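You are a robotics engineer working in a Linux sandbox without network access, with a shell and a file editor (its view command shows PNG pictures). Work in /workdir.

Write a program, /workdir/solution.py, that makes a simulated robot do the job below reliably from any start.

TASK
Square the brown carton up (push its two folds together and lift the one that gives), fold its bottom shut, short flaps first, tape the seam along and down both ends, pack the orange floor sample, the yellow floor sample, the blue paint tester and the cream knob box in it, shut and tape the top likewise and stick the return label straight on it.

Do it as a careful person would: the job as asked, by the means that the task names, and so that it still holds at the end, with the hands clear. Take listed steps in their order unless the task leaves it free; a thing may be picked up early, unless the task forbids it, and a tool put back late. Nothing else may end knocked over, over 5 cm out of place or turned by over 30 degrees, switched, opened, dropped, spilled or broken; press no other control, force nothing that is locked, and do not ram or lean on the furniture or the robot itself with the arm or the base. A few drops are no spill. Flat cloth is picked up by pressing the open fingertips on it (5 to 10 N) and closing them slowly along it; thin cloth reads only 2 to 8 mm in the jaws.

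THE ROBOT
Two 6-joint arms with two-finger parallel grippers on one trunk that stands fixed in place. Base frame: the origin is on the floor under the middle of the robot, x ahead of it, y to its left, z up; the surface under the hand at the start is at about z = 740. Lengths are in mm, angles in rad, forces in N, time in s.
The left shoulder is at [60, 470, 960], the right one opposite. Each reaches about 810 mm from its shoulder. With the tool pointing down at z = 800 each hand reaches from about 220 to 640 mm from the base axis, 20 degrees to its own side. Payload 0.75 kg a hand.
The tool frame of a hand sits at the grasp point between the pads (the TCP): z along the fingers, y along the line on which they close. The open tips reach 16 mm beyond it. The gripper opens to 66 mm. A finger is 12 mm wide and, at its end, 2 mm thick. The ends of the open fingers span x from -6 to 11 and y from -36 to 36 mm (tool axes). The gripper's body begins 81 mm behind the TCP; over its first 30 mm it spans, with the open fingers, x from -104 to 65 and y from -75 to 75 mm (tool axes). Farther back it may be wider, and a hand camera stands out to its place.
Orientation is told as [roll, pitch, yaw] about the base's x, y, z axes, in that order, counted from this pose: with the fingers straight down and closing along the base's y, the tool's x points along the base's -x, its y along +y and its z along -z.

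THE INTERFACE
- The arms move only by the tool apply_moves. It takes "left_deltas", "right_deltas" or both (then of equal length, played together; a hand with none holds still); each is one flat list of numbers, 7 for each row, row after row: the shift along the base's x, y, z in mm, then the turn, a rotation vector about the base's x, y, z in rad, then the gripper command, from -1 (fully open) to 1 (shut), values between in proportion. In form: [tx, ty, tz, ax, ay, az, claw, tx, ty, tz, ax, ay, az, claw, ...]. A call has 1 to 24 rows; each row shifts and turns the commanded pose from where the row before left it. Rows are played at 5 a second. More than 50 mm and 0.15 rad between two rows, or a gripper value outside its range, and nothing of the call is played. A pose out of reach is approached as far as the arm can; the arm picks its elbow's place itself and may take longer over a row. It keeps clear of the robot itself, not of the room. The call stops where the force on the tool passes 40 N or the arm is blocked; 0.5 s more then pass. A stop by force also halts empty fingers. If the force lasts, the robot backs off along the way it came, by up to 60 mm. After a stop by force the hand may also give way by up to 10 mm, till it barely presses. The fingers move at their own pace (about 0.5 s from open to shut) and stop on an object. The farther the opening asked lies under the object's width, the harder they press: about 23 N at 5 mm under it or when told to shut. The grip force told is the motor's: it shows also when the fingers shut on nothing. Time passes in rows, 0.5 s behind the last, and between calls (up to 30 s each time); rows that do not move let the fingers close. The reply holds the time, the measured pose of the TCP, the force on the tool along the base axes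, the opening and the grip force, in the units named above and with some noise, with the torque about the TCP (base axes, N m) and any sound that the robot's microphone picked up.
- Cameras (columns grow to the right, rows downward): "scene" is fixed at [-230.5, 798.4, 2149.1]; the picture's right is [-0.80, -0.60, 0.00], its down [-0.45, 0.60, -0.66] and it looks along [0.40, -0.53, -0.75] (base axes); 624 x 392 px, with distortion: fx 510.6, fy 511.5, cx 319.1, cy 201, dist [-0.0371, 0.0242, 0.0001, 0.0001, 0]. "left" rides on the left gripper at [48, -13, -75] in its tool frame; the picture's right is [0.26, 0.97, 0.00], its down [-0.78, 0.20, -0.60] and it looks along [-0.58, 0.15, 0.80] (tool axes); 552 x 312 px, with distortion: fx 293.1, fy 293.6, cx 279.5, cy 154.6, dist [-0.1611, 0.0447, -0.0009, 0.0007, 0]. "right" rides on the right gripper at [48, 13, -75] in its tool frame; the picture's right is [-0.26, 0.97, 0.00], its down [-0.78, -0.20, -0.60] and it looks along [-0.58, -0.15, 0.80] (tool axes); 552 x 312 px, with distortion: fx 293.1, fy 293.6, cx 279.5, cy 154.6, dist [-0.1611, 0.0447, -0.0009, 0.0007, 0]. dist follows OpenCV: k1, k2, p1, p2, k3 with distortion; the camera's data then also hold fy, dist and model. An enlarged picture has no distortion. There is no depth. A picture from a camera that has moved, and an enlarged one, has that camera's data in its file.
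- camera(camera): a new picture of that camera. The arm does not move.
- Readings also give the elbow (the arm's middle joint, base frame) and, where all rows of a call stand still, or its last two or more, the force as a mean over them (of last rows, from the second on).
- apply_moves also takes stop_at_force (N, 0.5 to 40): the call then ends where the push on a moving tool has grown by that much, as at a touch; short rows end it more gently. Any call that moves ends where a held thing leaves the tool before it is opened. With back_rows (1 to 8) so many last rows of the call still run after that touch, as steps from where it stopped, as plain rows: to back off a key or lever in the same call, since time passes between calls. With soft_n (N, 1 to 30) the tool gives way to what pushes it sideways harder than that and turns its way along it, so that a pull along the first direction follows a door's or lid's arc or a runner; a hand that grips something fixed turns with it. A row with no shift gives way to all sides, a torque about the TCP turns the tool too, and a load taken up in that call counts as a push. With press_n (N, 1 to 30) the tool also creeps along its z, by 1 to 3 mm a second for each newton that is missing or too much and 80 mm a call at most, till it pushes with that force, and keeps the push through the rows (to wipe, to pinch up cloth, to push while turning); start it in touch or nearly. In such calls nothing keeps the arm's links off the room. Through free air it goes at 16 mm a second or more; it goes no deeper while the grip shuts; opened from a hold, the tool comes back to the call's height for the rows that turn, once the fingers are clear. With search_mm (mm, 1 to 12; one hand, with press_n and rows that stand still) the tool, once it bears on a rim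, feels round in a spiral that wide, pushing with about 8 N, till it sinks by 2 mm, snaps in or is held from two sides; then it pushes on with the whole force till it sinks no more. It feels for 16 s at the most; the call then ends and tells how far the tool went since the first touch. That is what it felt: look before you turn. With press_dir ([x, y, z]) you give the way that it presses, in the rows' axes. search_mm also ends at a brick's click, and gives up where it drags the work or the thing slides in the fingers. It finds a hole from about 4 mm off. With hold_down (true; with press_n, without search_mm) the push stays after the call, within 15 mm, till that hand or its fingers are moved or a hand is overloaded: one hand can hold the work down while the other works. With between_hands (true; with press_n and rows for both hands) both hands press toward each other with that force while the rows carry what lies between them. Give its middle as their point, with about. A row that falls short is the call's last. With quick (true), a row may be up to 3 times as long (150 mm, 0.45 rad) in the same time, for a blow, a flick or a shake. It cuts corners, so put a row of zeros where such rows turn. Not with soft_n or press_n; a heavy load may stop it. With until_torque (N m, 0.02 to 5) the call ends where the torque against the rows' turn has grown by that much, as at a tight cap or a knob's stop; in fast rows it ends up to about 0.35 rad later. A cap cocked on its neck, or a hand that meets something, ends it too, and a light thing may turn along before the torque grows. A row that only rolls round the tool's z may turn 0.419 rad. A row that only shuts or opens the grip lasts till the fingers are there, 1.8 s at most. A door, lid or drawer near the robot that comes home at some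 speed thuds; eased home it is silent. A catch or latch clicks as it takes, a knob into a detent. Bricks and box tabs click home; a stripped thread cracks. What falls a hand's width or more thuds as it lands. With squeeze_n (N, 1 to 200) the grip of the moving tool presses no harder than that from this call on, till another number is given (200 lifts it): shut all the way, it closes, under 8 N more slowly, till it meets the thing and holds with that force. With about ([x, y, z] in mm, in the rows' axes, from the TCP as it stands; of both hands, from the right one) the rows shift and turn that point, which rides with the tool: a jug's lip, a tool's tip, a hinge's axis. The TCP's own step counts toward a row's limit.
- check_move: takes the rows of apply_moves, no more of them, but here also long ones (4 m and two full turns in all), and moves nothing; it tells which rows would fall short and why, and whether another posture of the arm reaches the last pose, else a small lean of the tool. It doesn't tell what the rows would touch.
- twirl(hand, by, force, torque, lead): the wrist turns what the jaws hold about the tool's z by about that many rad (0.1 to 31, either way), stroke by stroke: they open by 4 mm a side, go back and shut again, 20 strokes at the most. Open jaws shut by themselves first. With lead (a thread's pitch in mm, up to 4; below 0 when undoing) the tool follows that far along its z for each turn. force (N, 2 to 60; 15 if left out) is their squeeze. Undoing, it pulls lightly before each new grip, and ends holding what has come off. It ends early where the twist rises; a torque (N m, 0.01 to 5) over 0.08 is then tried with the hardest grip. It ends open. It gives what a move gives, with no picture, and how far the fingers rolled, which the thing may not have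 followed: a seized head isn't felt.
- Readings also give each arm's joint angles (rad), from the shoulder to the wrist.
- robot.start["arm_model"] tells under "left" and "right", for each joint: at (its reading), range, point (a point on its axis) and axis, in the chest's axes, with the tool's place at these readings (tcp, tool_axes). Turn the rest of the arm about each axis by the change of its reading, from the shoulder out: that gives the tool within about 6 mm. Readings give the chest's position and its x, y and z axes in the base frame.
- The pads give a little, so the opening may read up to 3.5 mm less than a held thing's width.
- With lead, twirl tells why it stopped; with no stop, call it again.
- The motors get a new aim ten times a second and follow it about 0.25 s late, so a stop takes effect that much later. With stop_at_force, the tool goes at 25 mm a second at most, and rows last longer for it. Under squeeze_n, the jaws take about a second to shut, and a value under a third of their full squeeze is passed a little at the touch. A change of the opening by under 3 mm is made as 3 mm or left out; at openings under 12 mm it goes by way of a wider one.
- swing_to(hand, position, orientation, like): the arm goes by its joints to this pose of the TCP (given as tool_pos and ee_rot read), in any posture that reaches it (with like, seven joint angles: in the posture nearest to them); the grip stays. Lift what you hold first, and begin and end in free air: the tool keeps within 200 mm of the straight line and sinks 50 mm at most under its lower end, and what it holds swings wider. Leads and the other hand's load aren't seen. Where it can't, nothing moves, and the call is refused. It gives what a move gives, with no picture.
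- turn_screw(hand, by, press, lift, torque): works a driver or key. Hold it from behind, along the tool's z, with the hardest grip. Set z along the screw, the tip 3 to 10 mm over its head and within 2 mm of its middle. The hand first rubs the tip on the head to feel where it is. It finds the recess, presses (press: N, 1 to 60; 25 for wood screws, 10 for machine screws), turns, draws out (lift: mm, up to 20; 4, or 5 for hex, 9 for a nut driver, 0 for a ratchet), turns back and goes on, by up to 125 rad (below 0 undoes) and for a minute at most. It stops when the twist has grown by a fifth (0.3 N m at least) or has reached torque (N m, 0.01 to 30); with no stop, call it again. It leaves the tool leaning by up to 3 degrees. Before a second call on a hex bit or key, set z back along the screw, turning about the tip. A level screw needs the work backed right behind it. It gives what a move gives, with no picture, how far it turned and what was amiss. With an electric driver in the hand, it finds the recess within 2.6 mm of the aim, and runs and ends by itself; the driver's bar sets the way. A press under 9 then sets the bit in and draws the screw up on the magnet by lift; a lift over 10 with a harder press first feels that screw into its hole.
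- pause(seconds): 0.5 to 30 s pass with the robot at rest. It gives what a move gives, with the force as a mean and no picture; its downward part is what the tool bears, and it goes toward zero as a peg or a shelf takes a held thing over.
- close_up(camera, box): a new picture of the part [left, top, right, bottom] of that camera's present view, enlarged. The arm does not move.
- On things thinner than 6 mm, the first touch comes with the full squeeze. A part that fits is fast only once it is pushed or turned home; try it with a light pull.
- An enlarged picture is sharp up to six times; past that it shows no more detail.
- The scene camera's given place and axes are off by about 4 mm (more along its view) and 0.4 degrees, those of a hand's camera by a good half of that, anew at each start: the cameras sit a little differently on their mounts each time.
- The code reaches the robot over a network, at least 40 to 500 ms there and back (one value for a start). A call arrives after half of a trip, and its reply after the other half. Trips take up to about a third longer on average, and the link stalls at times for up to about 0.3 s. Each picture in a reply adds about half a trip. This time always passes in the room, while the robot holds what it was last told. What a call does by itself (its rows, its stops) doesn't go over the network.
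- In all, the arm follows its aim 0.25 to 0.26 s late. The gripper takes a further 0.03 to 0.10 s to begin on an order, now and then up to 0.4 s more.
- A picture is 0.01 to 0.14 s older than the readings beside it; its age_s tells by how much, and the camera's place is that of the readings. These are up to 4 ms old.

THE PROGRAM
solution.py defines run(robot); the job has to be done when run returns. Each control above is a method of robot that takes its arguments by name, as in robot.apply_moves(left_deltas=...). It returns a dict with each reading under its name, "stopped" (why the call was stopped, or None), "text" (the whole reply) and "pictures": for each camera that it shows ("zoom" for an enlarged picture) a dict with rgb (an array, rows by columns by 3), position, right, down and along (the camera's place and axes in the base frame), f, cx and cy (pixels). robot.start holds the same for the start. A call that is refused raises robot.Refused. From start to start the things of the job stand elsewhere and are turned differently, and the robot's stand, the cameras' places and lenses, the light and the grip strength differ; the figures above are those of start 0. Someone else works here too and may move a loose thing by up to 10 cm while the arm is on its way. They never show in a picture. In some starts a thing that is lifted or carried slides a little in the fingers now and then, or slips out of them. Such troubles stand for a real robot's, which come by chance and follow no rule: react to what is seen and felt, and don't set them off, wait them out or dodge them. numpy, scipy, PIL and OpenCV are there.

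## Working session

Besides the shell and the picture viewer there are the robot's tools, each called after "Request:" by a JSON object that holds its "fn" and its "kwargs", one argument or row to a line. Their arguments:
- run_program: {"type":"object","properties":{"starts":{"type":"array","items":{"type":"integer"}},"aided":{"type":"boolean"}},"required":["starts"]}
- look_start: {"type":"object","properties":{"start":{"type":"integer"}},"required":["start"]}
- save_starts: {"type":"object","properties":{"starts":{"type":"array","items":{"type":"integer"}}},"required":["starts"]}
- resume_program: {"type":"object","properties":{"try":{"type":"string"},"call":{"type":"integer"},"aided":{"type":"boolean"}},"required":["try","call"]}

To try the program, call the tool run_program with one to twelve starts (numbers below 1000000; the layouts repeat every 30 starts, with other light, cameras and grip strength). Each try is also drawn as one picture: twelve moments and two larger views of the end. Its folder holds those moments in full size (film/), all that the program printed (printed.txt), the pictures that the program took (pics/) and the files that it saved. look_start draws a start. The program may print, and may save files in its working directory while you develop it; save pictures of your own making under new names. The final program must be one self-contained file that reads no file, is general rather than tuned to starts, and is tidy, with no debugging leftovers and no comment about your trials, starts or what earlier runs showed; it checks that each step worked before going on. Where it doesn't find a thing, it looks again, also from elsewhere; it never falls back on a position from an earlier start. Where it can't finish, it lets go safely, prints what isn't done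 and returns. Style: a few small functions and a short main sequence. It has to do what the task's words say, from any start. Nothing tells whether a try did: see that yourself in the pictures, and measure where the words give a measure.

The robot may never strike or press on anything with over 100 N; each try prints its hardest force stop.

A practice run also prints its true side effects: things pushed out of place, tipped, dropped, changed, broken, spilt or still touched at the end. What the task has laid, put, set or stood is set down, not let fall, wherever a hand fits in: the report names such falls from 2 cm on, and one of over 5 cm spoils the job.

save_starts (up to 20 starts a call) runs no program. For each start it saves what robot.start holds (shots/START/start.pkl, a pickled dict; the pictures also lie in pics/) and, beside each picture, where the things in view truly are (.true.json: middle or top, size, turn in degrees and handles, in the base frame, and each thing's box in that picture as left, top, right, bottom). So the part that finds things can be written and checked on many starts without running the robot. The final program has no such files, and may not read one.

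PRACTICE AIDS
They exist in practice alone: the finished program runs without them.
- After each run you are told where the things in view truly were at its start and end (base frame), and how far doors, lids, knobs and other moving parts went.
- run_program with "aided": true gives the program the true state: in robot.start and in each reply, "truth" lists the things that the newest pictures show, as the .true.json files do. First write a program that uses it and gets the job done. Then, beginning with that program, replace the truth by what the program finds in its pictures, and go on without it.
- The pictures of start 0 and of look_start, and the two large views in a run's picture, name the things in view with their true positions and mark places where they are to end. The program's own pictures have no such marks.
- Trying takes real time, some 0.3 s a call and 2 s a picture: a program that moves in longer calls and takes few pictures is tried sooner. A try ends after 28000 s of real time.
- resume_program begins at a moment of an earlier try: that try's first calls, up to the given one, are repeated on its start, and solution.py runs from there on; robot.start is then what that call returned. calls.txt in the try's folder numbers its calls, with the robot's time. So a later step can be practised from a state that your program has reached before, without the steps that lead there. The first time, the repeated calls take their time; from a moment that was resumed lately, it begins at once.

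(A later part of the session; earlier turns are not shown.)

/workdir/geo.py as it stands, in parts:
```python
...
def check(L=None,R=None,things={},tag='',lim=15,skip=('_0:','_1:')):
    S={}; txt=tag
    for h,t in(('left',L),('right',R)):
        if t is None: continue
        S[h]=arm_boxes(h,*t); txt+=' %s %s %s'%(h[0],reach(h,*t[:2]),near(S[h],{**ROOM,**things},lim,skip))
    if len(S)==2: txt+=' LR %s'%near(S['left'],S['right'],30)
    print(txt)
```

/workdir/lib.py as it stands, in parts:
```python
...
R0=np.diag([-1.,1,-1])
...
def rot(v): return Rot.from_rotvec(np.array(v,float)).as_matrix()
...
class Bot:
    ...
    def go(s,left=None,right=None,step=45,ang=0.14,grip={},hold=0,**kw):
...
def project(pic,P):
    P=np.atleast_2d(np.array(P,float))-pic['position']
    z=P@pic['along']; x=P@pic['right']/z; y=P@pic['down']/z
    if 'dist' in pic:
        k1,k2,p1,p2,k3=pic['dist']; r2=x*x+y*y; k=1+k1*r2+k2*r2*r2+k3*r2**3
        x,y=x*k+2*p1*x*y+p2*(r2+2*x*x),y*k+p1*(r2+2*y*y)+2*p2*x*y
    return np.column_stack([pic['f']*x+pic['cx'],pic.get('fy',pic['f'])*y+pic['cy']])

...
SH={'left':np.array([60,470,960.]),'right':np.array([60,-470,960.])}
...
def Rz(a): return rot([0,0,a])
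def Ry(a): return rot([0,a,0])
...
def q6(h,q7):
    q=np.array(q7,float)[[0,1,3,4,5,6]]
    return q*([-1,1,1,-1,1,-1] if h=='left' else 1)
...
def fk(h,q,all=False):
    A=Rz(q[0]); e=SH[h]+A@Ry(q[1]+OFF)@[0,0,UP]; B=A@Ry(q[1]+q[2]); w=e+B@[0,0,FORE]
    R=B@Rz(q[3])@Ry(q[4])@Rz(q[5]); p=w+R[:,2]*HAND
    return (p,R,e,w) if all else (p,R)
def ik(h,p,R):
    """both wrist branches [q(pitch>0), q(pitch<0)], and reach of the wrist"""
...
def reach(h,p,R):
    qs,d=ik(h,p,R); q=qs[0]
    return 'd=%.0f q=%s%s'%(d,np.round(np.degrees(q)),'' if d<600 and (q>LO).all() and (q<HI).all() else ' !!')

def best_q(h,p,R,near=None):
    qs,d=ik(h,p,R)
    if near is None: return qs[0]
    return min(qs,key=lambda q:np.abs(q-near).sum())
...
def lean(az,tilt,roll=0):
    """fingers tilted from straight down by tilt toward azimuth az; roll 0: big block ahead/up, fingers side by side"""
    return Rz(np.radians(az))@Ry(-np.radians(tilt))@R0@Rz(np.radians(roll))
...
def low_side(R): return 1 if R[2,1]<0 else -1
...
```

Request:
{"fn": "run_program", "kwargs": {
  "starts": [20],
  "aided": true
}}

```text
start 20: the program ran to its end; ended at 34 s after 24 calls; force stops 0; side effects: none; picture: runs/026_start20/film.png
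truly, at the start (base frame, mm): brown carton middle [428.0, 70.0, 742.0], turned -90.0 degrees; orange floor sample middle [304.0, 298.0, 750.0], turned 29.0 degrees; brown carton inside top [383.0, 70.0, 823.0], turned -90.0 degrees; yellow floor sample middle [416.0, 275.0, 750.0], turned -92.0 degrees; blue paint tester middle [637.0, 248.0, 760.0], turned 18.0 degrees; cream knob box middle [484.0, 366.0, 759.0], turned -83.0 degrees; return label middle [648.0, -200.0, 815.0], turned -90.0 degrees; brown carton back bottom flap middle [337.0, -90.0, 751.0], turned to 0.0 degrees (shut 90.0, open 0.0); brown carton front bottom flap middle [337.0, 70.0, 742.0], turned to 0.0 degrees (shut 90.0, open 0.0); brown carton back wall middle [428.0, -90.0, 751.0], turned to 178.0 degrees (shut 90.0, open 0.0); brown carton left bottom flap middle [341.0, 100.0, 748.0], turned to 0.0 degrees (shut 90.0, open 0.0); brown carton left wall middle [428.0, 100.0, 748.0], turned to 2.0 degrees (shut 90.0, open 0.0); brown carton left top flap middle [515.0, 100.0, 748.0], turned to 0.0 degrees (shut 90.0, open 0.0); brown carton back top flap middle [519.0, -90.0, 751.0], turned to 0.0 degrees (shut 90.0, open 0.0); brown carton front top flap middle [519.0, 70.0, 742.0], turned to 0.0 degrees (shut 90.0, open 0.0); red tape gun middle [452.0, -318.0, 769.0], turned 5.0 degrees
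truly, at the end (base frame, mm): brown carton middle [504.0, 37.0, 742.0], turned -114.0 degrees; orange floor sample middle [304.0, 298.0, 750.0], turned 29.0 degrees; brown carton inside top [464.0, 55.0, 824.0], turned -114.0 degrees; yellow floor sample middle [416.0, 275.0, 750.0], turned -92.0 degrees; blue paint tester middle [637.0, 248.0, 760.0], turned 18.0 degrees; cream knob box middle [484.0, 366.0, 759.0], turned -83.0 degrees; return label middle [648.0, -200.0, 815.0], turned -90.0 degrees; brown carton front bottom flap middle [421.0, 74.0, 742.0], turned to 0.6 degrees (shut 90.0, open 0.0); brown carton back wall middle [439.0, -109.0, 751.0], turned to 178.0 degrees (shut 90.0, open 0.0); brown carton left bottom flap middle [437.0, 100.0, 749.0], turned to -0.5 degrees (shut 90.0, open 0.0); brown carton back bottom flap middle [356.0, -72.0, 756.0], turned to -7.2 degrees (shut 90.0, open 0.0); brown carton right bottom flap middle [347.0, -101.0, 744.0], turned to -0.1 degrees (shut 90.0, open 0.0); brown carton back top flap middle [523.0, -146.0, 751.0], turned to -0.3 degrees (shut 90.0, open 0.0); brown carton left wall middle [516.0, 65.0, 748.0], turned to 2.0 degrees (shut 90.0, open 0.0); brown carton front top flap middle [588.0, 0.0, 742.0], turned to 0.9 degrees (shut 90.0, open 0.0); brown carton left top flap middle [596.0, 29.0, 749.0], turned to -0.5 degrees (shut 90.0, open 0.0)
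truly, parts that move: brown carton back bottom flap turns from 90 (shut) to 0 (open) degrees: 0 at the start, -22.2 to 0 on the way, -7.2 at the end; brown carton front bottom flap turns from 90 (shut) to 0 (open) degrees: 0 at the start, 0 to 1 on the way, 0.6 at the end; brown carton back wall turns from 90 (shut) to 0 (open) degrees: 178 at the start, 178 to 178 on the way, 178 at the end; brown carton left bottom flap turns from 90 (shut) to 0 (open) degrees: 0 at the start, -0.8 to 0 on the way, -0.5 at the end; brown carton left wall turns from 90 (shut) to 0 (open) degrees: 2 at the start, 2 to 2 on the way, 2 at the end; brown carton left top flap turns from 90 (shut) to 0 (open) degrees: 0 at the start, -0.5 to 0 on the way, -0.5 at the end; brown carton back top flap turns from 90 (shut) to 0 (open) degrees: 0 at the start, -0.3 to 0 on the way, -0.3 at the end; brown carton front top flap turns from 90 (shut) to 0 (open) degrees: 0 at the start, 0 to 0.9 on the way, 0.9 at the end
(row 15: joint 6 at its end (1 is at the shoulder); short by 4.0 mm and 0.087 rad)']
STOP None
pin r [439.5 -15.4 770.4] err [ 2.8  2.  14.1] [ 1.5 -0.2 -0.6] F [-7.1, -9.3, 20.1] w 66.0 
[440.9  -7.6 756.4]
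([434.0, 78.0, 742.0], -91.0, 0) bw:178 lw:2
slid r [454.2  -3.3 770.6] err [-10.5  14.1  14.3] [ 1.8 -0.1  0.4] F [-10.5, -6.3, 17.3] w 66.0 
([447.0, 90.0, 742.0], -89.0, 0) bw:178 lw:2
pin r [455.8  -2.5 770.4] err [-6.9 14.9 22.1] [ 2.3 -0.3  0.2] F [-8.3, -7.0, 23.0] w 66.0 
([449.0, 91.0, 742.0], -90.0, 0) bw:178 lw:2
318.5 11.0
low l [315.5  14.6 774.2] err [-5.3  1.6  5.9] [ 1.4 -0.7 -1.6] F [-9.5, 14.1, 20.5] w 65.3 
[298.9  13.9 741.8]
in l [324.1   5.1 774.8] err [-25.7  -7.9   1.5] [ 1.6 -0.3 -3.8] F [-7.4, 7.0, 6.4] w 66.0 
[306.9   5.1 742.4]
748 [307.7   4.8 742. ] [-8.8, 5.6, 8.2] ([450.0, 91.0, 742.0], -90.0, 0) bw:178 lw:2
752 [317.4   9.3 742.3] [-3.4, 1.8, -0.7] ([453.0, 91.0, 742.0], -90.0, 0) bw:178 lw:2
756 [317.5   9.8 742.2] [-2.9, 0.8, -0.9] ([453.0, 91.0, 742.0], -90.0, 0) bw:178 lw:2
760 [317.5  11.8 742.1] [-0.9, -3.7, -4.0] ([453.0, 91.0, 742.0], -90.0, 0) bw:178 lw:2
765 [320.4  13.6 747.1] [0.7, -5.4, -5.1] ([454.0, 91.0, 742.0], -90.0, 0) bw:178 fbf:1 lbf:-1 lw:2
25 l [339.7  14.6 788.9] err [-19.9   1.6 -26.6] [ 2.7  1.2 -1.9] F [-3.9, 0.7, -6.5] w 66.0 
25 r [459.2  -2.2 770.6] err [-3.5 15.2 22.3] [ 2.6 -0.4 -0.5] F [-4.1, -1.9, 18.3] w 66.0 
[321.7  14.7 756.9] ([454.0, 91.0, 742.0], -91.0, 0) bbf:-7 bw:178 fbf:1 lbf:-1 lw:2
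SHORT ['left hand out of reach, approached as far as the arm can: row 5 (row 5: joint 6 at its end (1 is at the shoulder); short by 6.0 mm and 0.0 rad)']
STOP None
55 l [343.5  14.5 798.9] err [0. 0. 0.] [0. 0. 0.] F [-4.7, -1.1, -8.9] w 66.0 
55 r [461.2  -3.2 770.7] err [-1.5 14.2 22.4] [ 2.7 -0.5 -1. ] F [-3.2, -0.2, 17.9] w 66.0 
[325.5  14.6 766.9] ([456.0, 90.0, 742.0], -91.0, 0) bbf:-14 bw:178 fbf:1 lbf:-1 lw:2
SHORT ['left hand out of reach, approached as far as the arm can: row 3 (row 3: joint 6 at its end (1 is at the shoulder); short by 9.0 mm and 0.0 rad)']
STOP None
pin2 l [351.6  13.2 810. ] err [0. 0. 0.] [0. 0. 0.] F [-5.2, -2.7, -6.8] w 66.0 
pin2 r [465.9  -6.5 770.6] err [ 3.2 10.9 22.3] [ 2.7 -0.5 -1.7] F [-1.9, -0.4, 17.6] w 65.9 
[334.   12.5 777.8] ([462.0, 87.0, 742.0], -92.0, 0) bbf:-22 bw:178 fbf:1 lbf:-1 lw:2
([504.0, 37.0, 742.0], -114.0, 0) bbf:-7 bw:178 fbf:1 ftf:1 lw:2
 t33 carton [504.0, 37.0, 742.0] -114.0 0 bbf:-7 btf:0 bw:178 fbf:0 ftf:0 lbf:0 ltf:0 lw:2 rbf:0
```

```bash
cd /workdir; cat > solution.py <<'EOF'
import sys,os,pickle
sys.path.insert(0,'/workdir')
from lib import *
def run(robot):
    b=Bot(robot); rng=np.random.default_rng(1); D=[]
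    for i in range(14):
        T={}
        for h,s in(('left',1),('right',-1)):
            while True:
                R=lean(rng.uniform(-80,20)*s,rng.uniform(0,60),rng.uniform(-90,90)); p=np.array([rng.uniform(340,500),s*rng.uniform(140,300),rng.uniform(860,1000)])
                q=ik(h,p,R)[0][0]
                if ik(h,p,R)[1]<560 and (np.abs(q[3:])<[1.7,1.8,2.3]).all() and q[4]>0.4: break
            T[h]=(p,R)
        b.transit(**T,hold=1); D.append((dict(b.cmd),{k:v for k,v in b.r.items() if k not in('truth','pictures')}))
        for k in range(6):
            s=(3,8,25)[k%3]
            b.go(**{h:(b.cmd[h][0]+rng.normal(size=3)*s/1.7,rot(rng.normal(size=3)*s/500)@b.cmd[h][1]) for h in T},step=12,hold=k//3*3); D.append((dict(b.cmd),{k:v for k,v in b.r.items() if k not in('truth','pictures')}))
    pickle.dump(D,open('D.pkl','wb'))
EOF
```

```text
(no output)
```

Request:
{"fn": "run_program", "kwargs": {
  "starts": [20,25],
  "aided": true
}}

```text
start 20: the program ran to its end; ended at 151 s after 99 calls; force stops 0; side effects: none; picture: runs/027_start20/film.png
truly, at the start (base frame, mm): brown carton middle [428.0, 70.0, 742.0], turned -90.0 degrees; orange floor sample middle [304.0, 298.0, 750.0], turned 29.0 degrees; brown carton inside top [383.0, 70.0, 823.0], turned -90.0 degrees; yellow floor sample middle [416.0, 275.0, 750.0], turned -92.0 degrees; blue paint tester middle [637.0, 248.0, 760.0], turned 18.0 degrees; cream knob box middle [484.0, 366.0, 759.0], turned -83.0 degrees; return label middle [648.0, -200.0, 815.0], turned -90.0 degrees; brown carton back bottom flap middle [337.0, -90.0, 751.0], turned to 0.0 degrees (shut 90.0, open 0.0); brown carton front bottom flap middle [337.0, 70.0, 742.0], turned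 to 0.0 degrees (shut 90.0, open 0.0); brown carton back wall middle [428.0, -90.0, 751.0], turned to 178.0 degrees (shut 90.0, open 0.0); brown carton left bottom flap middle [341.0, 100.0, 748.0], turned to 0.0 degrees (shut 90.0, open 0.0); brown carton left wall middle [428.0, 100.0, 748.0], turned to 2.0 degrees (shut 90.0, open 0.0); brown carton left top flap middle [515.0, 100.0, 748.0], turned to 0.0 degrees (shut 90.0, open 0.0); brown carton back top flap middle [519.0, -90.0, 751.0], turned to 0.0 degrees (shut 90.0, open 0.0); brown carton front top flap middle [519.0, 70.0, 742.0], turned to 0.0 degrees (shut 90.0, open 0.0); red tape gun middle [452.0, -318.0, 769.0], turned 5.0 degrees
truly, at the end (base frame, mm): brown carton middle [428.0, 70.0, 742.0], turned -90.0 degrees; orange floor sample middle [304.0, 298.0, 750.0], turned 29.0 degrees; brown carton inside top [383.0, 70.0, 823.0], turned -90.0 degrees; yellow floor sample middle [416.0, 275.0, 750.0], turned -92.0 degrees; blue paint tester middle [637.0, 248.0, 760.0], turned 18.0 degrees; cream knob box middle [484.0, 366.0, 759.0], turned -83.0 degrees; return label middle [648.0, -200.0, 815.0], turned -90.0 degrees; brown carton back wall middle [428.0, -90.0, 751.0], turned to 178.0 degrees (shut 90.0, open 0.0); brown carton back bottom flap middle [337.0, -90.0, 751.0], turned to 0.0 degrees (shut 90.0, open 0.0); brown carton back top flap middle [519.0, -90.0, 751.0], turned to 0.0 degrees (shut 90.0, open 0.0); red tape gun middle [452.0, -318.0, 769.0], turned 5.0 degrees; label feeder middle [674.0, -200.0, 777.0], turned -90.0 degrees; brown carton front bottom flap middle [337.0, 70.0, 742.0], turned to 0.0 degrees (shut 90.0, open 0.0); brown carton left top flap middle [515.0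, 100.0, 748.0], turned to 0.0 degrees (shut 90.0, open 0.0); brown carton left wall middle [428.0, 100.0, 748.0], turned to 2.0 degrees (shut 90.0, open 0.0); brown carton front top flap middle [519.0, 70.0, 742.0], turned to 0.0 degrees (shut 90.0, open 0.0)
truly, parts that move: brown carton back bottom flap turns from 90 (shut) to 0 (open) degrees: 0 at the start, 0 to 0 on the way, 0 at the end; brown carton front bottom flap turns from 90 (shut) to 0 (open) degrees: 0 at the start, 0 to 0 on the way, 0 at the end; brown carton back wall turns from 90 (shut) to 0 (open) degrees: 178 at the start, 178 to 178 on the way, 178 at the end; brown carton left bottom flap turns from 90 (shut) to 0 (open) degrees: 0 at the start, 0 to 0 on the way, 0 at the end; brown carton left wall turns from 90 (shut) to 0 (open) degrees: 2 at the start, 2 to 2 on the way, 2 at the end; brown carton left top flap turns from 90 (shut) to 0 (open) degrees: 0 at the start, 0 to 0 on the way, 0 at the end; brown carton back top flap turns from 90 (shut) to 0 (open) degrees: 0 at the start, 0 to 0 on the way, 0 at the end; brown carton front top flap turns from 90 (shut) to 0 (open) degrees: 0 at the start, 0 to 0 on the way, 0 at the end

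start 25: the program ran to its end; ended at 184 s after 99 calls; force stops 0; side effects: none; picture: runs/027_start25/film.png
truly, at the start (base frame, mm): brown carton middle [428.0, 70.0, 742.0], turned -90.0 degrees; orange floor sample middle [296.0, 263.0, 750.0], turned 121.0 degrees; brown carton inside top [383.0, 70.0, 823.0], turned -90.0 degrees; yellow floor sample middle [470.0, 289.0, 750.0], turned -96.0 degrees; blue paint tester middle [562.0, 331.0, 760.0], turned -90.0 degrees; cream knob box middle [616.0, 234.0, 759.0], turned 106.0 degrees; return label middle [648.0, -200.0, 815.0], turned -90.0 degrees; brown carton back bottom flap middle [337.0, -90.0, 751.0], turned to 0.0 degrees (shut 90.0, open 0.0); brown carton front bottom flap middle [337.0, 70.0, 742.0], turned to 0.0 degrees (shut 90.0, open 0.0); brown carton left bottom flap middle [341.0, 100.0, 748.0], turned to 0.0 degrees (shut 90.0, open 0.0); brown carton back wall middle [428.0, -90.0, 751.0], turned to 178.0 degrees (shut 90.0, open 0.0); brown carton left wall middle [428.0, 100.0, 748.0], turned to 2.0 degrees (shut 90.0, open 0.0); brown carton back top flap middle [519.0, -90.0, 751.0], turned to 0.0 degrees (shut 90.0, open 0.0); brown carton front top flap middle [519.0, 70.0, 742.0], turned to 0.0 degrees (shut 90.0, open 0.0); brown carton left top flap middle [515.0, 100.0, 748.0], turned to 0.0 degrees (shut 90.0, open 0.0)
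truly, at the end (base frame, mm): brown carton middle [428.0, 70.0, 742.0], turned -90.0 degrees; orange floor sample middle [296.0, 263.0, 750.0], turned 121.0 degrees; brown carton inside top [383.0, 70.0, 823.0], turned -90.0 degrees; yellow floor sample middle [470.0, 289.0, 750.0], turned -96.0 degrees; blue paint tester middle [562.0, 331.0, 760.0], turned -90.0 degrees; cream knob box middle [616.0, 234.0, 759.0], turned 106.0 degrees; return label middle [648.0, -200.0, 815.0], turned -90.0 degrees; brown carton back wall middle [428.0, -90.0, 751.0], turned to 178.0 degrees (shut 90.0, open 0.0); brown carton back bottom flap middle [337.0, -90.0, 751.0], turned to 0.0 degrees (shut 90.0, open 0.0); red tape gun middle [452.0, -318.0, 769.0], turned 5.0 degrees; brown carton back top flap middle [519.0, -90.0, 751.0], turned to 0.0 degrees (shut 90.0, open 0.0); brown carton front bottom flap middle [337.0, 70.0, 742.0], turned to 0.0 degrees (shut 90.0, open 0.0); brown carton left top flap middle [515.0, 100.0, 748.0], turned to 0.0 degrees (shut 90.0, open 0.0); label feeder middle [674.0, -200.0, 777.0], turned -90.0 degrees; brown carton left wall middle [428.0, 100.0, 748.0], turned to 2.0 degrees (shut 90.0, open 0.0); brown carton front top flap middle [519.0, 70.0, 742.0], turned to 0.0 degrees (shut 90.0, open 0.0)
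truly, parts that move: brown carton back bottom flap turns from 90 (shut) to 0 (open) degrees: 0 at the start, 0 to 0 on the way, 0 at the end; brown carton front bottom flap turns from 90 (shut) to 0 (open) degrees: 0 at the start, 0 to 0 on the way, 0 at the end; brown carton left bottom flap turns from 90 (shut) to 0 (open) degrees: 0 at the start, 0 to 0 on the way, 0 at the end; brown carton back wall turns from 90 (shut) to 0 (open) degrees: 178 at the start, 178 to 178 on the way, 178 at the end; brown carton left wall turns from 90 (shut) to 0 (open) degrees: 2 at the start, 2 to 2 on the way, 2 at the end; brown carton back top flap turns from 90 (shut) to 0 (open) degrees: 0 at the start, 0 to 0 on the way, 0 at the end; brown carton front top flap turns from 90 (shut) to 0 (open) degrees: 0 at the start, 0 to 0 on the way, 0 at the end; brown carton left top flap turns from 90 (shut) to 0 (open) degrees: 0 at the start, 0 to 0 on the way, 0 at the end
```

```bash
cd /workdir; cat >> lib.py <<'EOF'
def jac(h,q):
    p,R,e,w=fk(h,q,True); A=Rz(q[0]); B=A@Ry(q[1]+q[2])
    ax=[np.array([0,0,1.]),A[:,1],A[:,1],B[:,2],(B@Rz(q[3]))[:,1],R[:,2]]; at=[SH[h],SH[h],e,w,w,w]
    return np.array([np.r_[np.cross(a,p-o),a] for a,o in zip(ax,at)]).T
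EOF
cat > tmp/fitk.py <<'EOF'
import sys; sys.path.insert(0,'/workdir')
from lib import *
np.set_printoptions(precision=2)
for run in('027_start20','027_start25'):
  D=pickle.load(open('runs/%s/D.pkl'%run,'rb'))
  for h in('left','right'):
    E=[];T=[];Q=[];C=[]
    for cmd,r in D:
        p=np.array(r[h+'_tool_pos']); R=Rot.from_euler('xyz',r[h+'_ee_rot']).as_matrix()@R0
        q=best_q(h,p,R,q6(h,r[h+'_joint angles'])); qc=best_q(h,*cmd[h],near=q)
        J=jac(h,q); J[:3]/=1000; T.append(-J.T@np.r_[r[h+'_force'],r[h+'_torque']]); E.append(qc-q); Q.append(q); C.append(qc)
    E,T,Q,C=map(np.array,(E,T,Q,C)); dq=np.vstack([np.zeros(6),np.diff(Q,axis=0)])
    print(run,h)
    for j in range(6):
        k,c=np.polyfit(E[:,j],T[:,j],1); up=dq[:,j]>0.01; dn=dq[:,j]<-0.01
        print(' j%d kp %.1f off %.2f res %.2f | lag up %.2f+-%.2f down %.2f+-%.2f deg | tau up %.2f down %.2f'%(j,k,c,np.std(T[:,j]-k*E[:,j]-c),*np.degrees([E[up,j].mean(),E[up,j].std(),E[dn,j].mean(),E[dn,j].std()]),T[up,j].mean(),T[dn,j].mean()))
EOF
python3 tmp/fitk.py
```

```text
027_start20 left
 j0 kp 16.7 off 0.18 res 0.36 | lag up -0.12+-0.20 down -0.41+-0.21 deg | tau up 0.26 down 0.02
 j1 kp 17.9 off -0.13 res 0.61 | lag up 0.10+-0.35 down -0.91+-0.30 deg | tau up -0.12 down -0.37
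 j2 kp 94.7 off 0.27 res 1.27 | lag up 0.15+-0.25 down -0.67+-0.49 deg | tau up 1.55 down -1.72
 j3 kp 2.2 off -0.06 res 0.18 | lag up 0.52+-0.46 down 0.21+-0.60 deg | tau up -0.06 down -0.03
 j4 kp 10.1 off 0.05 res 0.87 | lag up 0.22+-0.54 down -0.43+-0.85 deg | tau up -0.48 down 0.43
 j5 kp -0.3 off -0.00 res 0.04 | lag up -0.29+-0.51 down -0.69+-0.45 deg | tau up -0.02 down 0.02
027_start20 right
 j0 kp -1.4 off -0.04 res 0.38 | lag up 0.51+-0.31 down 0.13+-0.27 deg | tau up 0.12 down -0.20
 j1 kp 13.9 off -0.29 res 0.57 | lag up 1.06+-0.43 down -0.10+-0.63 deg | tau up -0.19 down -0.45
 j2 kp 59.7 off 0.49 res 1.24 | lag up 0.03+-0.56 down -0.85+-0.77 deg | tau up 1.48 down -1.59
 j3 kp -1.2 off -0.03 res 0.14 | lag up -0.75+-1.53 down -1.85+-1.54 deg | tau up -0.03 down 0.01
 j4 kp -3.8 off 0.03 res 0.82 | lag up -0.35+-0.94 down -0.39+-0.85 deg | tau up -0.40 down 0.47
 j5 kp -0.2 off 0.00 res 0.04 | lag up 1.83+-1.60 down 0.93+-1.52 deg | tau up -0.02 down 0.02
027_start25 left
 j0 kp 16.3 off 0.17 res 0.38 | lag up -0.17+-0.16 down -0.45+-0.23 deg | tau up 0.23 down 0.00
 j1 kp 29.0 off -0.10 res 0.51 | lag up 0.30+-0.34 down -0.66+-0.33 deg | tau up 0.01 down -0.51
 j2 kp 72.8 off 0.48 res 1.07 | lag up -0.13+-0.22 down -0.78+-0.52 deg | tau up 1.36 down -1.37
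 j3 kp 4.3 off -0.06 res 0.15 | lag up 0.62+-0.41 down 0.35+-0.40 deg | tau up -0.05 down 0.01
 j4 kp 4.1 off 0.07 res 0.79 | lag up 0.20+-0.53 down -0.54+-0.95 deg | tau up -0.42 down 0.42
 j5 kp -0.8 off -0.01 res 0.03 | lag up -0.55+-0.38 down -0.76+-0.45 deg | tau up -0.00 down 0.01
027_start25 right
 j0 kp -7.0 off 0.04 res 0.33 | lag up 0.51+-0.33 down 0.32+-0.30 deg | tau up 0.15 down -0.09
 j1 kp 16.8 off -0.32 res 0.49 | lag up 1.09+-0.42 down -0.03+-0.62 deg | tau up -0.15 down -0.45
 j2 kp 50.8 off 0.43 res 1.13 | lag up -0.02+-0.52 down -0.84+-0.77 deg | tau up 1.35 down -1.43
 j3 kp -1.0 off -0.02 res 0.13 | lag up -1.10+-1.79 down -1.71+-1.56 deg | tau up -0.01 down 0.03
 j4 kp -2.9 off 0.04 res 0.73 | lag up -0.30+-0.95 down -0.40+-0.92 deg | tau up -0.35 down 0.40
 j5 kp -0.2 off 0.00 res 0.04 | lag up 1.85+-1.61 down 1.29+-1.89 deg | tau up -0.02 down 0.01
```

```bash
cd /workdir; cat > tmp/fitk.py <<'EOF'
import sys; sys.path.insert(0,'/workdir')
from lib import *
from scipy.optimize import least_squares
np.set_printoptions(precision=2)
for run in('027_start20','027_start25'):
  D=pickle.load(open('runs/%s/D.pkl'%run,'rb'))
  for h in('left','right'):
    Q=np.array([best_q(h,np.array(r[h+'_tool_pos']),Rot.from_euler('xyz',r[h+'_ee_rot']).as_matrix()@R0,q6(h,r[h+'_joint angles'])) for c,r in D])
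    dq=np.vstack([np.zeros(6),np.diff(Q,axis=0)])
    def err(x): return np.array([best_q(h,c[h][0]+x[:3],c[h][1]@rot(x[3:6]/100),near=q)-q for (c,r),q in zip(D,Q)])
    m=np.abs(dq)>0.008
    s=least_squares(lambda x:(np.degrees(err(x))-np.sign(dq)*x[6:12])[m],np.zeros(12),loss='soft_l1',f_scale=0.2); E=err(s.x)
    print(run,h,'offset',s.x[:3],s.x[3:6]*0.573,'lag',s.x[6:],'res',[np.round(np.std((np.degrees(E)-np.sign(dq)*s.x[6:])[m[:,j],j]),2) for j in range(6)],'mean',np.degrees(E).mean(0))
    J=[jac(h,q) for q in Q]; F=np.array([r[h+'_force'] for c,r in D]); Tq=np.array([r[h+'_torque'] for c,r in D])
    A=np.array([-j[:3].T@f/1000 for j,f in zip(J,F)]); B=np.array([-j[3:].T@f for j,f in zip(J,Tq)])
    for nm,T in(('F',A),('F+T',A+B),('T',B)): print('   ',nm,'kp',np.array([np.polyfit(E[:,j],T[:,j],1)[0] for j in range(6)]),'corr',np.array([np.corrcoef(E[:,j],T[:,j])[0,1] for j in range(6)]))
EOF
python3 tmp/fitk.py | sed 's/np.float64//g'
```

```text
027_start20 left offset [ 1.23 -0.22  2.35] [ 0.31 -0.65  0.09] lag [0.13 0.39 0.46 0.24 0.28 0.26] res [(0.14), (0.29), (0.28), (0.33), (0.26), (0.34)] mean [-0.01 -0.58 -0.33  0.07 -0.19 -0.03]
    F kp [ 21.4   17.31 158.18  -6.09 -34.06  -0.  ] corr [ 0.19  0.24  0.83 -0.21 -0.23 -0.07]
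    F+T kp [ 17.72  19.69 151.43  -2.   -18.61  -1.09] corr [ 0.17  0.3   0.83 -0.07 -0.14 -0.22]
    T kp [-3.67  2.39 -6.75  4.09 15.45 -1.09] corr [-0.17  0.19 -0.46  0.45  0.65 -0.22]
027_start20 right offset [-1.81 -0.86  8.04] [-1.05 -0.47 -0.01] lag [0.21 0.87 0.4  0.23 0.15 0.22] res [(0.09), (0.33), (0.17), (0.37), (0.23), (0.38)] mean [ 0.01 -0.82 -0.19 -0.02 -0.08  0.03]
    F kp [ 20.72  16.54 183.87  -4.83 -62.87   0.  ] corr [ 0.19  0.26  0.89 -0.22 -0.36  0.15]
    F+T kp [ 22.24  20.07 174.62  -1.21 -49.59  -1.74] corr [ 0.22  0.34  0.89 -0.06 -0.31 -0.34]
    T kp [ 1.52  3.53 -9.25  3.62 13.28 -1.74] corr [ 0.1   0.33 -0.65  0.45  0.56 -0.34]
027_start25 left offset [0.22 0.33 2.61] [ 0.41 -0.56  0.18] lag [0.15 0.44 0.47 0.21 0.26 0.15] res [(0.12), (0.25), (0.27), (0.27), (0.3), (0.33)] mean [-0.05 -0.54 -0.33  0.07 -0.15  0.02]
    F kp [ 18.9   31.7  137.23  -5.23 -39.8    0.  ] corr [ 0.15  0.49  0.81 -0.19 -0.31  0.05]
    F+T kp [ 19.17  32.48 131.6   -0.77 -29.63  -1.62] corr [ 0.16  0.55  0.81 -0.03 -0.24 -0.32]
    T kp [ 0.27  0.79 -5.63  4.45 10.17 -1.62] corr [ 0.02  0.08 -0.45  0.53  0.55 -0.32]
027_start25 right offset [-1.82 -1.38  8.43] [-1.09 -0.45 -0.08] lag [0.13 0.57 0.32 0.14 0.17 0.14] res [(0.13), (0.2), (0.19), (0.37), (0.2), (0.4)] mean [ 0.02 -0.88 -0.15 -0.02 -0.06  0.04]
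    F kp [ 11.41  17.69 175.91  -2.4  -63.26   0.  ] corr [ 0.09  0.3   0.85 -0.1  -0.37  0.05]
    F+T kp [ 12.24  21.62 166.19   0.32 -45.56  -0.87] corr [ 0.11  0.4   0.85  0.02 -0.29 -0.16]
    T kp [ 0.83  3.93 -9.72  2.72 17.7  -0.87] corr [ 0.04  0.33 -0.55  0.31  0.61 -0.16]
```

```bash
cd /workdir
cat > core.py <<'EOF'
import numpy as np
from scipy.spatial.transform import Rotation

HANDS = ("left", "right")
TABLE = 740.0
OPEN = 66.0


# ---------------------------------------------------------------- poses (4 x 4, mm and degrees)

def shift(x=0.0, y=0.0, z=0.0):
    pose = np.eye(4)
    pose[:3, 3] = x, y, z
    return pose


def turn(axis, degrees):
    i, j = {"x": (1, 2), "y": (2, 0), "z": (0, 1)}[axis]
    c, s = np.cos(np.radians(degrees)), np.sin(np.radians(degrees))
    pose = np.eye(4)
    pose[i, i], pose[i, j], pose[j, i], pose[j, j] = c, -s, s, c
    return pose


def pose_of(position, rotation):
    pose = shift(*position)
    pose[:3, :3] = rotation
    return pose


def inverse(pose):
    return pose_of(-pose[:3, :3].T @ pose[:3, 3], pose[:3, :3].T)


def apply(pose, points):
    return np.asarray(points, float) @ pose[:3, :3].T + pose[:3, 3]


def step_between(a, b):
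    """Shift and rotation vector, in the base's axes, that lead from pose a to pose b."""
    return np.r_[b[:3, 3] - a[:3, 3], Rotation.from_matrix(b[:3, :3] @ a[:3, :3].T).as_rotvec()]


def stepped(pose, step):
    return pose_of(pose[:3, 3] + step[:3], Rotation.from_rotvec(step[3:]).as_matrix() @ pose[:3, :3])


def lean(azimuth, tilt, roll=0.0):
    """Fingers tilted from straight down toward an azimuth; with no roll they are side by side."""
    return turn("z", azimuth) @ turn("y", 180 - tilt) @ turn("z", roll)


def tip_at(point, attitude, side=0.0):
    """Tool pose that puts the fingertips' middle, or the spot `side` mm along their line, on a point."""
    return shift(*point) @ attitude @ shift(-2, -side, -16)


# ---------------------------------------------------------------- kinematics

SHOULDER = {"left": np.array([60, 470, 960.0]), "right": np.array([60, -470, 960.0])}
UPPER_ARM, FOREARM, WRIST, CRANK = 305.85, 300.0, 199.8, 11.22
JOINT_LOW = np.array([-168, -98, 8, -168, -99, -167])
JOINT_HIGH = np.array([168, 64, 172, 168, 120, 167])
FRICTION_LAG = np.array([0.17, 0.55, 0.4, 0.2, 0.22, 0.2])


def links(hand, q):
    """Poses of the elbow, the wrist and the tool at these joint angles."""
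    upper = shift(*SHOULDER[hand]) @ turn("z", q[0]) @ turn("y", q[1] + CRANK)
    elbow = upper @ shift(z=UPPER_ARM) @ turn("y", q[2] - CRANK)
    wrist = elbow @ shift(z=FOREARM) @ turn("z", q[3]) @ turn("y", q[4]) @ turn("z", q[5])
    return elbow, wrist, wrist @ shift(z=WRIST)


def postures(hand, pose):
    """Both wrist postures that give a tool pose; a stretched arm where it is out of reach."""
    w = apply(pose, [0, 0, -WRIST]) - SHOULDER[hand]
    d = min(np.linalg.norm(w), UPPER_ARM + FOREARM - 1e-6)
    bend = 180 - np.degrees(np.arccos((UPPER_ARM**2 + FOREARM**2 - d * d) / (2 * UPPER_ARM * FOREARM)))
    rise = np.arccos((UPPER_ARM**2 + d * d - FOREARM**2) / (2 * UPPER_ARM * d))
    q0, q1 = np.degrees([np.arctan2(w[1], w[0]), np.arctan2(np.hypot(w[0], w[1]), w[2]) - rise])
    m = (turn("z", q0) @ turn("y", q1 + bend)).T @ pose
    q3, q4, q5 = np.degrees([np.arctan2(m[1, 2], m[0, 2]), np.arccos(np.clip(m[2, 2], -1, 1)),
                             np.arctan2(m[2, 1], -m[2, 0])])
    arm = [q0, q1 - CRANK, bend + CRANK]
    return np.array([arm + [q3, q4, q5], arm + [q3 % 360 - 180, -q4, q5 % 360 - 180]])


def nearest_posture(hand, pose, near):
    return min(postures(hand, pose), key=lambda q: np.abs(q - near).sum())


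def joint_room(q):
    """Degrees to the nearest joint limit; a nearly straight elbow counts as one."""
    return min((q - JOINT_LOW).min(), (JOINT_HIGH - q).min(), q[2] - CRANK - 12)


# ---------------------------------------------------------------- moving the arms

class Trouble(Exception):
    """A step did not work."""


class Arms:
    """Plays paths on the soft arms, leading each joint by its friction lag."""

    def __init__(self, robot):
        self.robot, self.reading = robot, robot.start
        self.goal = {h: self.pose(h) for h in HANDS}
        self.command = dict(self.goal)
        self.lead = {h: np.zeros(6) for h in HANDS}
        self.opening = {h: OPEN for h in HANDS}

    def pose(self, hand):
        rotation = Rotation.from_euler("xyz", self.reading[hand + "_ee_rot"]).as_matrix()
        return pose_of(self.reading[hand + "_tool_pos"], rotation) @ turn("y", 180)

    def joints(self, hand):
        q = np.degrees(self.reading[hand + "_joint angles"])[[0, 1, 3, 4, 5, 6]]
        return q * [-1, 1, 1, -1, 1, -1] if hand == "left" else q

    def width(self, hand):
        return self.reading[hand + "_gripper_width"]

    def tip(self, hand, side=0.0):
        return apply(self.pose(hand), [2, side, 16])

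    def _rows(self, hand, poses):
        q = nearest_posture(hand, self.goal[hand], self.joints(hand))
        rows = []
        for pose in poses:
            q_next = nearest_posture(hand, pose, q)
            self.lead[hand] = np.clip(self.lead[hand] + 4 * (q_next - q), -FRICTION_LAG, FRICTION_LAG)
            q = q_next
            command = links(hand, q + self.lead[hand])[2]
            rows.append([*step_between(self.command[hand], command), 1 - 2 * self.opening[hand] / OPEN])
            self.command[hand], self.goal[hand] = command, pose
        return rows

    def move(self, paths, step=30.0, free=True, wait=0, **options):
        """Takes each hand through its list of poses; `free` says that they end touching nothing firm."""
        dense = {h: [] for h in paths}
        last = {h: self.goal[h] for h in paths}
        for targets in zip(*paths.values()):
            steps = {h: step_between(last[h], t) for h, t in zip(paths, targets)}
            n = int(max(max(np.linalg.norm(s[:3]) / step, np.linalg.norm(s[3:]) / 0.11) for s in steps.values())) + 1
            for h, target in zip(paths, targets):
                dense[h] += [stepped(last[h], steps[h] * (k + 1) / n) for k in range(n)]
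                last[h] = target
        for h in paths:
            dense[h] += [last[h]] * wait
        for first in range(0, len(dense[h]), 24):
            deltas = {h + "_deltas": split_long(self._rows(h, dense[h][first:first + 24])) for h in paths}
            self.reading = self.robot.apply_moves(**deltas, **options)
            if self.reading["stopped"] or "out of reach" in self.reading["text"]:
                for h in paths:
                    self.goal[h] = self.command[h] = self.pose(h)
                    self.lead[h] = np.zeros(6)
                return False
        if free:
            for h in paths:
                self.command[h] = stepped(self.command[h], step_between(self.goal[h], self.pose(h)))
        return True

    def go(self, hand, *poses, **options):
        return self.move({hand: list(poses)}, **options)

    def settle(self, hand, pose, step=30.0, within=1.5):
        """Goes to a pose in free air and corrects until the reading agrees."""
        for _ in range(3):
            self.go(hand, pose, step=step)
            if np.linalg.norm(self.pose(hand)[:3, 3] - pose[:3, 3]) < within:
                break
            self.goal[hand] = self.pose(hand)

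    def grip(self, hand, opening, **options):
        self.opening[hand] = opening
        self.go(hand, self.goal[hand], wait=3, free=False, **options)

    def joint_path(self, hand, pose):
        """Poses on the way to a pose by the joints, never lower than the straight line."""
        start = nearest_posture(hand, self.goal[hand], self.joints(hand))
        end = max(postures(hand, pose), key=lambda q: min(joint_room(q), 15) - np.abs(q - start).sum() / 100)
        path = []
        for share in np.linspace(0, 1, 13)[1:]:
            way = links(hand, start + share * (end - start))[2]
            way[2, 3] = max(way[2, 3], self.goal[hand][2, 3] * (1 - share) + pose[2, 3] * share)
            path.append(way)
        return path

    def travel(self, targets, **options):
        return self.move({h: self.joint_path(h, pose) for h, pose in targets.items()}, **options)


def split_long(rows):
    rows = np.array(rows)
    return [float(v) for v in rows.ravel()]
EOF
cat > dev.py <<'EOF'
"""development helpers round core.py"""
import pickle,os,glob,sys
from core import *
import core, lib, geo
np.set_printoptions(precision=1,suppress=True,linewidth=200)
def pr(T): return (T[:3,3],T[:3,:3])
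class Dev(Arms):
    def __init__(s,robot):
        super().__init__(robot); s.log=[]; s.logf='/workdir/tmp/devlog/%s.pkl'%os.path.basename(os.getcwd()); s.T={}; s.mem={}
        if s.reading['time_s']>0.5:
            here=np.r_[s.reading['left_tool_pos'],s.reading['right_tool_pos']]; best=None
            for f in glob.glob('/workdir/tmp/devlog/*.pkl'):
                for t,p,st in pickle.load(open(f,'rb')):
                    d=np.abs(p-here).max()+abs(t-s.reading['time_s'])
                    if best is None or d<=best[0]: best=(d,st)
            if best and best[0]<3: s.goal,s.command,s.lead,s.opening,s.mem=pickle.loads(best[1])
            else: print('NO RESUME MATCH',best and best[0])
    def save(s):
        s.log.append((s.reading['time_s'],np.r_[s.reading['left_tool_pos'],s.reading['right_tool_pos']],pickle.dumps((s.goal,s.command,s.lead,s.opening,s.mem))))
        pickle.dump(s.log,open(s.logf,'wb'))
    def move(s,paths,**k):
        ok=super().move(paths,**k)
        if not ok and 'as much as was asked' not in str(s.reading['stopped']): print('!! t%.0f'%s.reading['time_s'],s.reading['stopped'],[l[:170] for l in s.reading['text'].split('\n') if 'out of reach' in l])
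        s.T.update({t['name']:t for t in s.reading.get('truth',[])}); s.save(); return ok
    def cam(s,c):
        r=s.robot.camera(camera=c); s.T.update({t['name']:t for t in r.get('truth',[])}); return r['pictures'][c]
    def zoom(s,c,P,w):
        pic=s.cam(c); u,v=lib.project(pic,P)[0]; H,W=pic['rgb'].shape[:2]; hh=w*H/W; u=np.clip(u,w,W-w); v=np.clip(v,hh,H-hh)
        return s.robot.close_up(camera=c,box=[int(x) for x in(u-w,v-hh,u+w,v+hh)])['pictures']['zoom']
    def show(s,tag,*hands):
        print(tag,'t%.0f'%s.reading['time_s'],*['| %s tip %s err %s F %s w %.0f'%(h[0],s.tip(h),s.pose(h)[:3,3]-s.goal[h][:3,3],np.array(s.reading[h+'_force']).round(),s.width(h)) for h in hands],'|',s.st())
    def st(s):
        T={t['name']:t for t in s.reading.get('truth',[])}; c=T.get('brown carton',{})
        return '%s %s %s '%(c.get('centre'),c.get('yaw'),c.get('tilt'))+' '.join('%s:%.0f'%(''.join(w[0] for w in n[13:].split()),t['now']) for n,t in sorted(T.items()) if 'now' in t and abs(t['now'])>0.9 and 'back wall' not in n)
    def flat(s):
        c=s.T['brown carton']; return shift(*c['centre'][:2],TABLE)@turn('z',c['yaw']+90)
def chk(L=None,R=None,wl=66,wr=66,**k): geo.check(L=L if L is None else pr(L)+(wl,),R=R if R is None else pr(R)+(wr,),**k)
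EOF
mkdir -p tmp/devlog; python3 -c "
from dev import *
T=tip_at([300,10,745],lean(0,36,90),33); print(T[:3,:3]-lib.lean(0,36,90)); q=postures('left',T)[0]; print(q,links('left',q)[2]-T); print(lib.low_side(T[:3,:3])); chk(L=T)
print(np.degrees(0.1959))"
```

```text
[[ 0.  0.  0.]
 [ 0. -0.  0.]
 [ 0.  0.  0.]]
[-79.4  47.9  88.3  50.2  48.8 -25.3] [[-0.  0.  0. -0.]
 [ 0. -0.  0. -0.]
 [ 0. -0.  0.  0.]
 [ 0.  0.  0.  0.]]
-1
 l d=474 q=[-79.  48.  88.  50.  49. -25.] [(-33, 'rail', 'platform'), (-12, 'body', 'platform'), (-8, 'f-1_5', 'platform')]
11.224243206612826
```

```bash
cd /workdir; cat > solution.py <<'EOF'
import sys
sys.path.insert(0,'/workdir')
from dev import *
DOWN=dict(press_dir=[0,0,-1],free=False)
def run(robot):
    a=Dev(robot); a.cam('scene'); F=a.flat(); RL=lean(0,36,90); RR=lean(80,35)
    a.travel({'left':tip_at([330,200,900],RL),'right':F@tip_at([10,-80,70],RR)})
    a.settle('right',F@tip_at([10,-80,24],RR)); a.show('over','right')
    a.go('right',F@tip_at([10,-80,14],RR),step=3,wait=4,press_n=4,**DOWN); a.show('touch','right')
    a.go('right',shift(x=26)@a.goal['right'],step=4,wait=2,press_n=4,**DOWN); a.show('slid','right')
    a.go('right',a.goal['right'],wait=6,press_n=14,hold_down=True,**DOWN); a.show('pin','right'); F=a.flat()
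    H=lambda v,z: F@tip_at([v,-80,z],RL,-33)
    a.go('left',H(-146,70)); a.settle('left',H(-146,12),step=10); a.settle('left',H(-143,4),step=3,within=1); print(a.tip('left',-33))
    a.go('left',H(-118,4),step=3,free=False); a.show('in','left'); print(a.tip('left',-33))
    for z in(8,12,16,20):
        a.go('left',H(-118,z),step=2,free=False); a.show(z,'left'); print(a.tip('left',-33))
    E=lambda ph,r=66: H(-50.5-r*np.cos(np.radians(ph)),12+r*np.sin(np.radians(ph)))
    for lo,top in ((10,30),(30,55),(55,70)):
        a.go('left',*[E(t) for t in range(lo,top+1,5)],step=8,free=False); a.show(top,'left','right'); print(a.tip('left',-33))
    a.go('left',*[E(t,78) for t in range(70,24,-5)],step=8,free=False); a.show('rest','left'); a.cam('left')
EOF
```

```text
(no output)
```

Request:
{"fn": "run_program", "kwargs": {
  "starts": [20],
  "aided": true
}}

```text
start 20: the program ran to its end; ended at 38 s after 25 calls; force stops 0; side effects: sample carton back is still touched; picture: runs/028_start20/film.png
truly, at the start (base frame, mm): brown carton middle [428.0, 70.0, 742.0], turned -90.0 degrees; orange floor sample middle [304.0, 298.0, 750.0], turned 29.0 degrees; brown carton inside top [383.0, 70.0, 823.0], turned -90.0 degrees; yellow floor sample middle [416.0, 275.0, 750.0], turned -92.0 degrees; blue paint tester middle [637.0, 248.0, 760.0], turned 18.0 degrees; cream knob box middle [484.0, 366.0, 759.0], turned -83.0 degrees; return label middle [648.0, -200.0, 815.0], turned -90.0 degrees; brown carton back bottom flap middle [337.0, -90.0, 751.0], turned to 0.0 degrees (shut 90.0, open 0.0); brown carton front bottom flap middle [337.0, 70.0, 742.0], turned to 0.0 degrees (shut 90.0, open 0.0); brown carton back wall middle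 [428.0, -90.0, 751.0], turned to 178.0 degrees (shut 90.0, open 0.0); brown carton left bottom flap middle [341.0, 100.0, 748.0], turned to 0.0 degrees (shut 90.0, open 0.0); brown carton left wall middle [428.0, 100.0, 748.0], turned to 2.0 degrees (shut 90.0, open 0.0); brown carton left top flap middle [515.0, 100.0, 748.0], turned to 0.0 degrees (shut 90.0, open 0.0); brown carton back top flap middle [519.0, -90.0, 751.0], turned to 0.0 degrees (shut 90.0, open 0.0); brown carton front top flap middle [519.0, 70.0, 742.0], turned to 0.0 degrees (shut 90.0, open 0.0); red tape gun middle [452.0, -318.0, 769.0], turned 5.0 degrees
truly, at the end (base frame, mm): brown carton middle [464.0, 78.0, 742.0], turned -89.0 degrees; orange floor sample middle [304.0, 298.0, 750.0], turned 29.0 degrees; brown carton inside top [419.0, 78.0, 823.0], turned -89.0 degrees; yellow floor sample middle [416.0, 275.0, 750.0], turned -92.0 degrees; blue paint tester middle [637.0, 248.0, 760.0], turned 18.0 degrees; cream knob box middle [484.0, 366.0, 759.0], turned -83.0 degrees; return label middle [648.0, -200.0, 815.0], turned -90.0 degrees; brown carton back wall middle [466.0, -81.0, 751.0], turned to 178.0 degrees (shut 90.0, open 0.0); brown carton front bottom flap middle [373.0, 78.0, 742.0], turned to 0.1 degrees (shut 90.0, open 0.0); brown carton back bottom flap middle [376.0, -82.0, 764.0], turned to -18.5 degrees (shut 90.0, open 0.0); brown carton back top flap middle [557.0, -80.0, 751.0], turned to 0.0 degrees (shut 90.0, open 0.0); brown carton left wall middle [464.0, 109.0, 748.0], turned to 2.0 degrees (shut 90.0, open 0.0); brown carton left bottom flap middle [376.0, 108.0, 749.0], turned to -0.2 degrees (shut 90.0, open 0.0); brown carton front top flap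 middle [555.0, 79.0, 742.0], turned to 0.1 degrees (shut 90.0, open 0.0); brown carton right bottom flap middle [379.0, -112.0, 744.0], turned to -0.0 degrees (shut 90.0, open 0.0); brown carton left top flap middle [551.0, 109.0, 748.0], turned to 0.0 degrees (shut 90.0, open 0.0)
truly, parts that move: brown carton back bottom flap turns from 90 (shut) to 0 (open) degrees: 0 at the start, -44.7 to 0 on the way, -18.5 at the end; brown carton front bottom flap turns from 90 (shut) to 0 (open) degrees: 0 at the start, 0 to 0.6 on the way, 0.1 at the end; brown carton back wall turns from 90 (shut) to 0 (open) degrees: 178 at the start, 178 to 178 on the way, 178 at the end; brown carton left bottom flap turns from 90 (shut) to 0 (open) degrees: 0 at the start, -0.2 to 0 on the way, -0.2 at the end; brown carton left wall turns from 90 (shut) to 0 (open) degrees: 2 at the start, 2 to 2 on the way, 2 at the end; brown carton left top flap turns from 90 (shut) to 0 (open) degrees: 0 at the start, 0 to 0 on the way, 0 at the end; brown carton back top flap turns from 90 (shut) to 0 (open) degrees: 0 at the start, 0 to 0 on the way, 0 at the end; brown carton front top flap turns from 90 (shut) to 0 (open) degrees: 0 at the start, 0 to 0.1 on the way, 0.1 at the end
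over t8 | r tip [437.6 -12.3 762.3] err [0. 0. 0.] F [-5. -5.  2.] w 66 | [428.0, 70.0, 742.0] -90.0 0 lw:2
touch t10 | r tip [441.7  -6.9 756.8] err [3.6 2.9 2.6] F [-4. -4.  8.] w 66 | [432.0, 74.0, 742.0] -90.0 0 lw:2
slid t12 | r tip [457.9  -2.  757. ] err [-6.   7.8  2.9] F [-8. -5.  8.] w 66 | [447.0, 79.0, 742.0] -90.0 0 lw:2
pin t14 | r tip [461.7   0.8 756.8] err [-2.3 10.4  2.6] F [-8. -7. 15.] w 66 | [451.0, 82.0, 742.0] -91.0 0 lw:2
[306.7   3.6 743.9]
in t25 | l tip [344.5  -2.2 761.4] err [-13.8  -5.7  -1.9] F [-7.  8.  3.] w 66 | [453.0, 83.0, 742.0] -91.0 0 lw:2
[317.6  -1.3 742.2]
8 t26 | l tip [346.   -0.9 763.1] err [-12.2  -4.5  -4.2] F [-4. -1. -3.] w 66 | [455.0, 83.0, 742.0] -91.0 0 lw:2
[319.2   0.1 744. ]
12 t28 | l tip [346.4  -1.3 763.9] err [-11.8  -4.9  -7.4] F [-2. -6. -4.] w 66 | [455.0, 83.0, 742.0] -91.0 0 lw:2
[319.6  -0.3 744.8]
16 t29 | l tip [349.8   1.  766.9] err [-8.4 -2.6 -8.4] F [-1. -4. -5.] w 66 | [456.0, 83.0, 742.0] -91.0 0 bbf:-1 lw:2
[322.9   1.8 747.8]
20 t30 | l tip [350.3   1.2 770.4] err [-7.9 -2.4 -8.8] F [ 1. -7. -6.] w 66 | [456.0, 83.0, 742.0] -91.0 0 bbf:-4 lw:2
[323.3   2.  751.4]
30 t32 | l tip [353.7   2.  786.7] err [-14.7  -1.6 -17.5] F [-5.  1. -8.] w 66 | r tip [467.5   0.9 756.9] err [ 3.3 10.4  2.6] F [-2. -2. 15.] w 66 | [457.0, 83.0, 742.0] -91.0 0 bbf:-15 lw:2
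[326.5   3.3 767.9]
55 t33 | l tip [368.2  -3.2 808.8] err [-19.4  -6.3 -16.4] F [-5.  2. -7.] w 66 | r tip [472.7  -2.7 757. ] err [8.4 6.8 2.7] F [-2. -2. 15.] w 66 | [461.0, 80.0, 742.0] -90.0 0 bbf:-32 lw:2
[341.1  -1.7 790.2]
70 t35 | l tip [382.9  -6.5 822.5] err [-20.   -9.3 -10.7] F [-9.  7. -1.] w 66 | r tip [476.3  -5.  756.6] err [11.9  4.5  2.3] F [-3. -5. 17.] w 66 | [464.0, 78.0, 742.0] -89.0 0 bbf:-45 lw:2
[355.8  -5.1 803.9]
rest t37 | l tip [354.9   2.5 804.7] err [-0.3 -1.1  0.3] F [ 1. -2.  3.] w 66 | [464.0, 78.0, 742.0] -89.0 0 bbf:-18 lw:2
```

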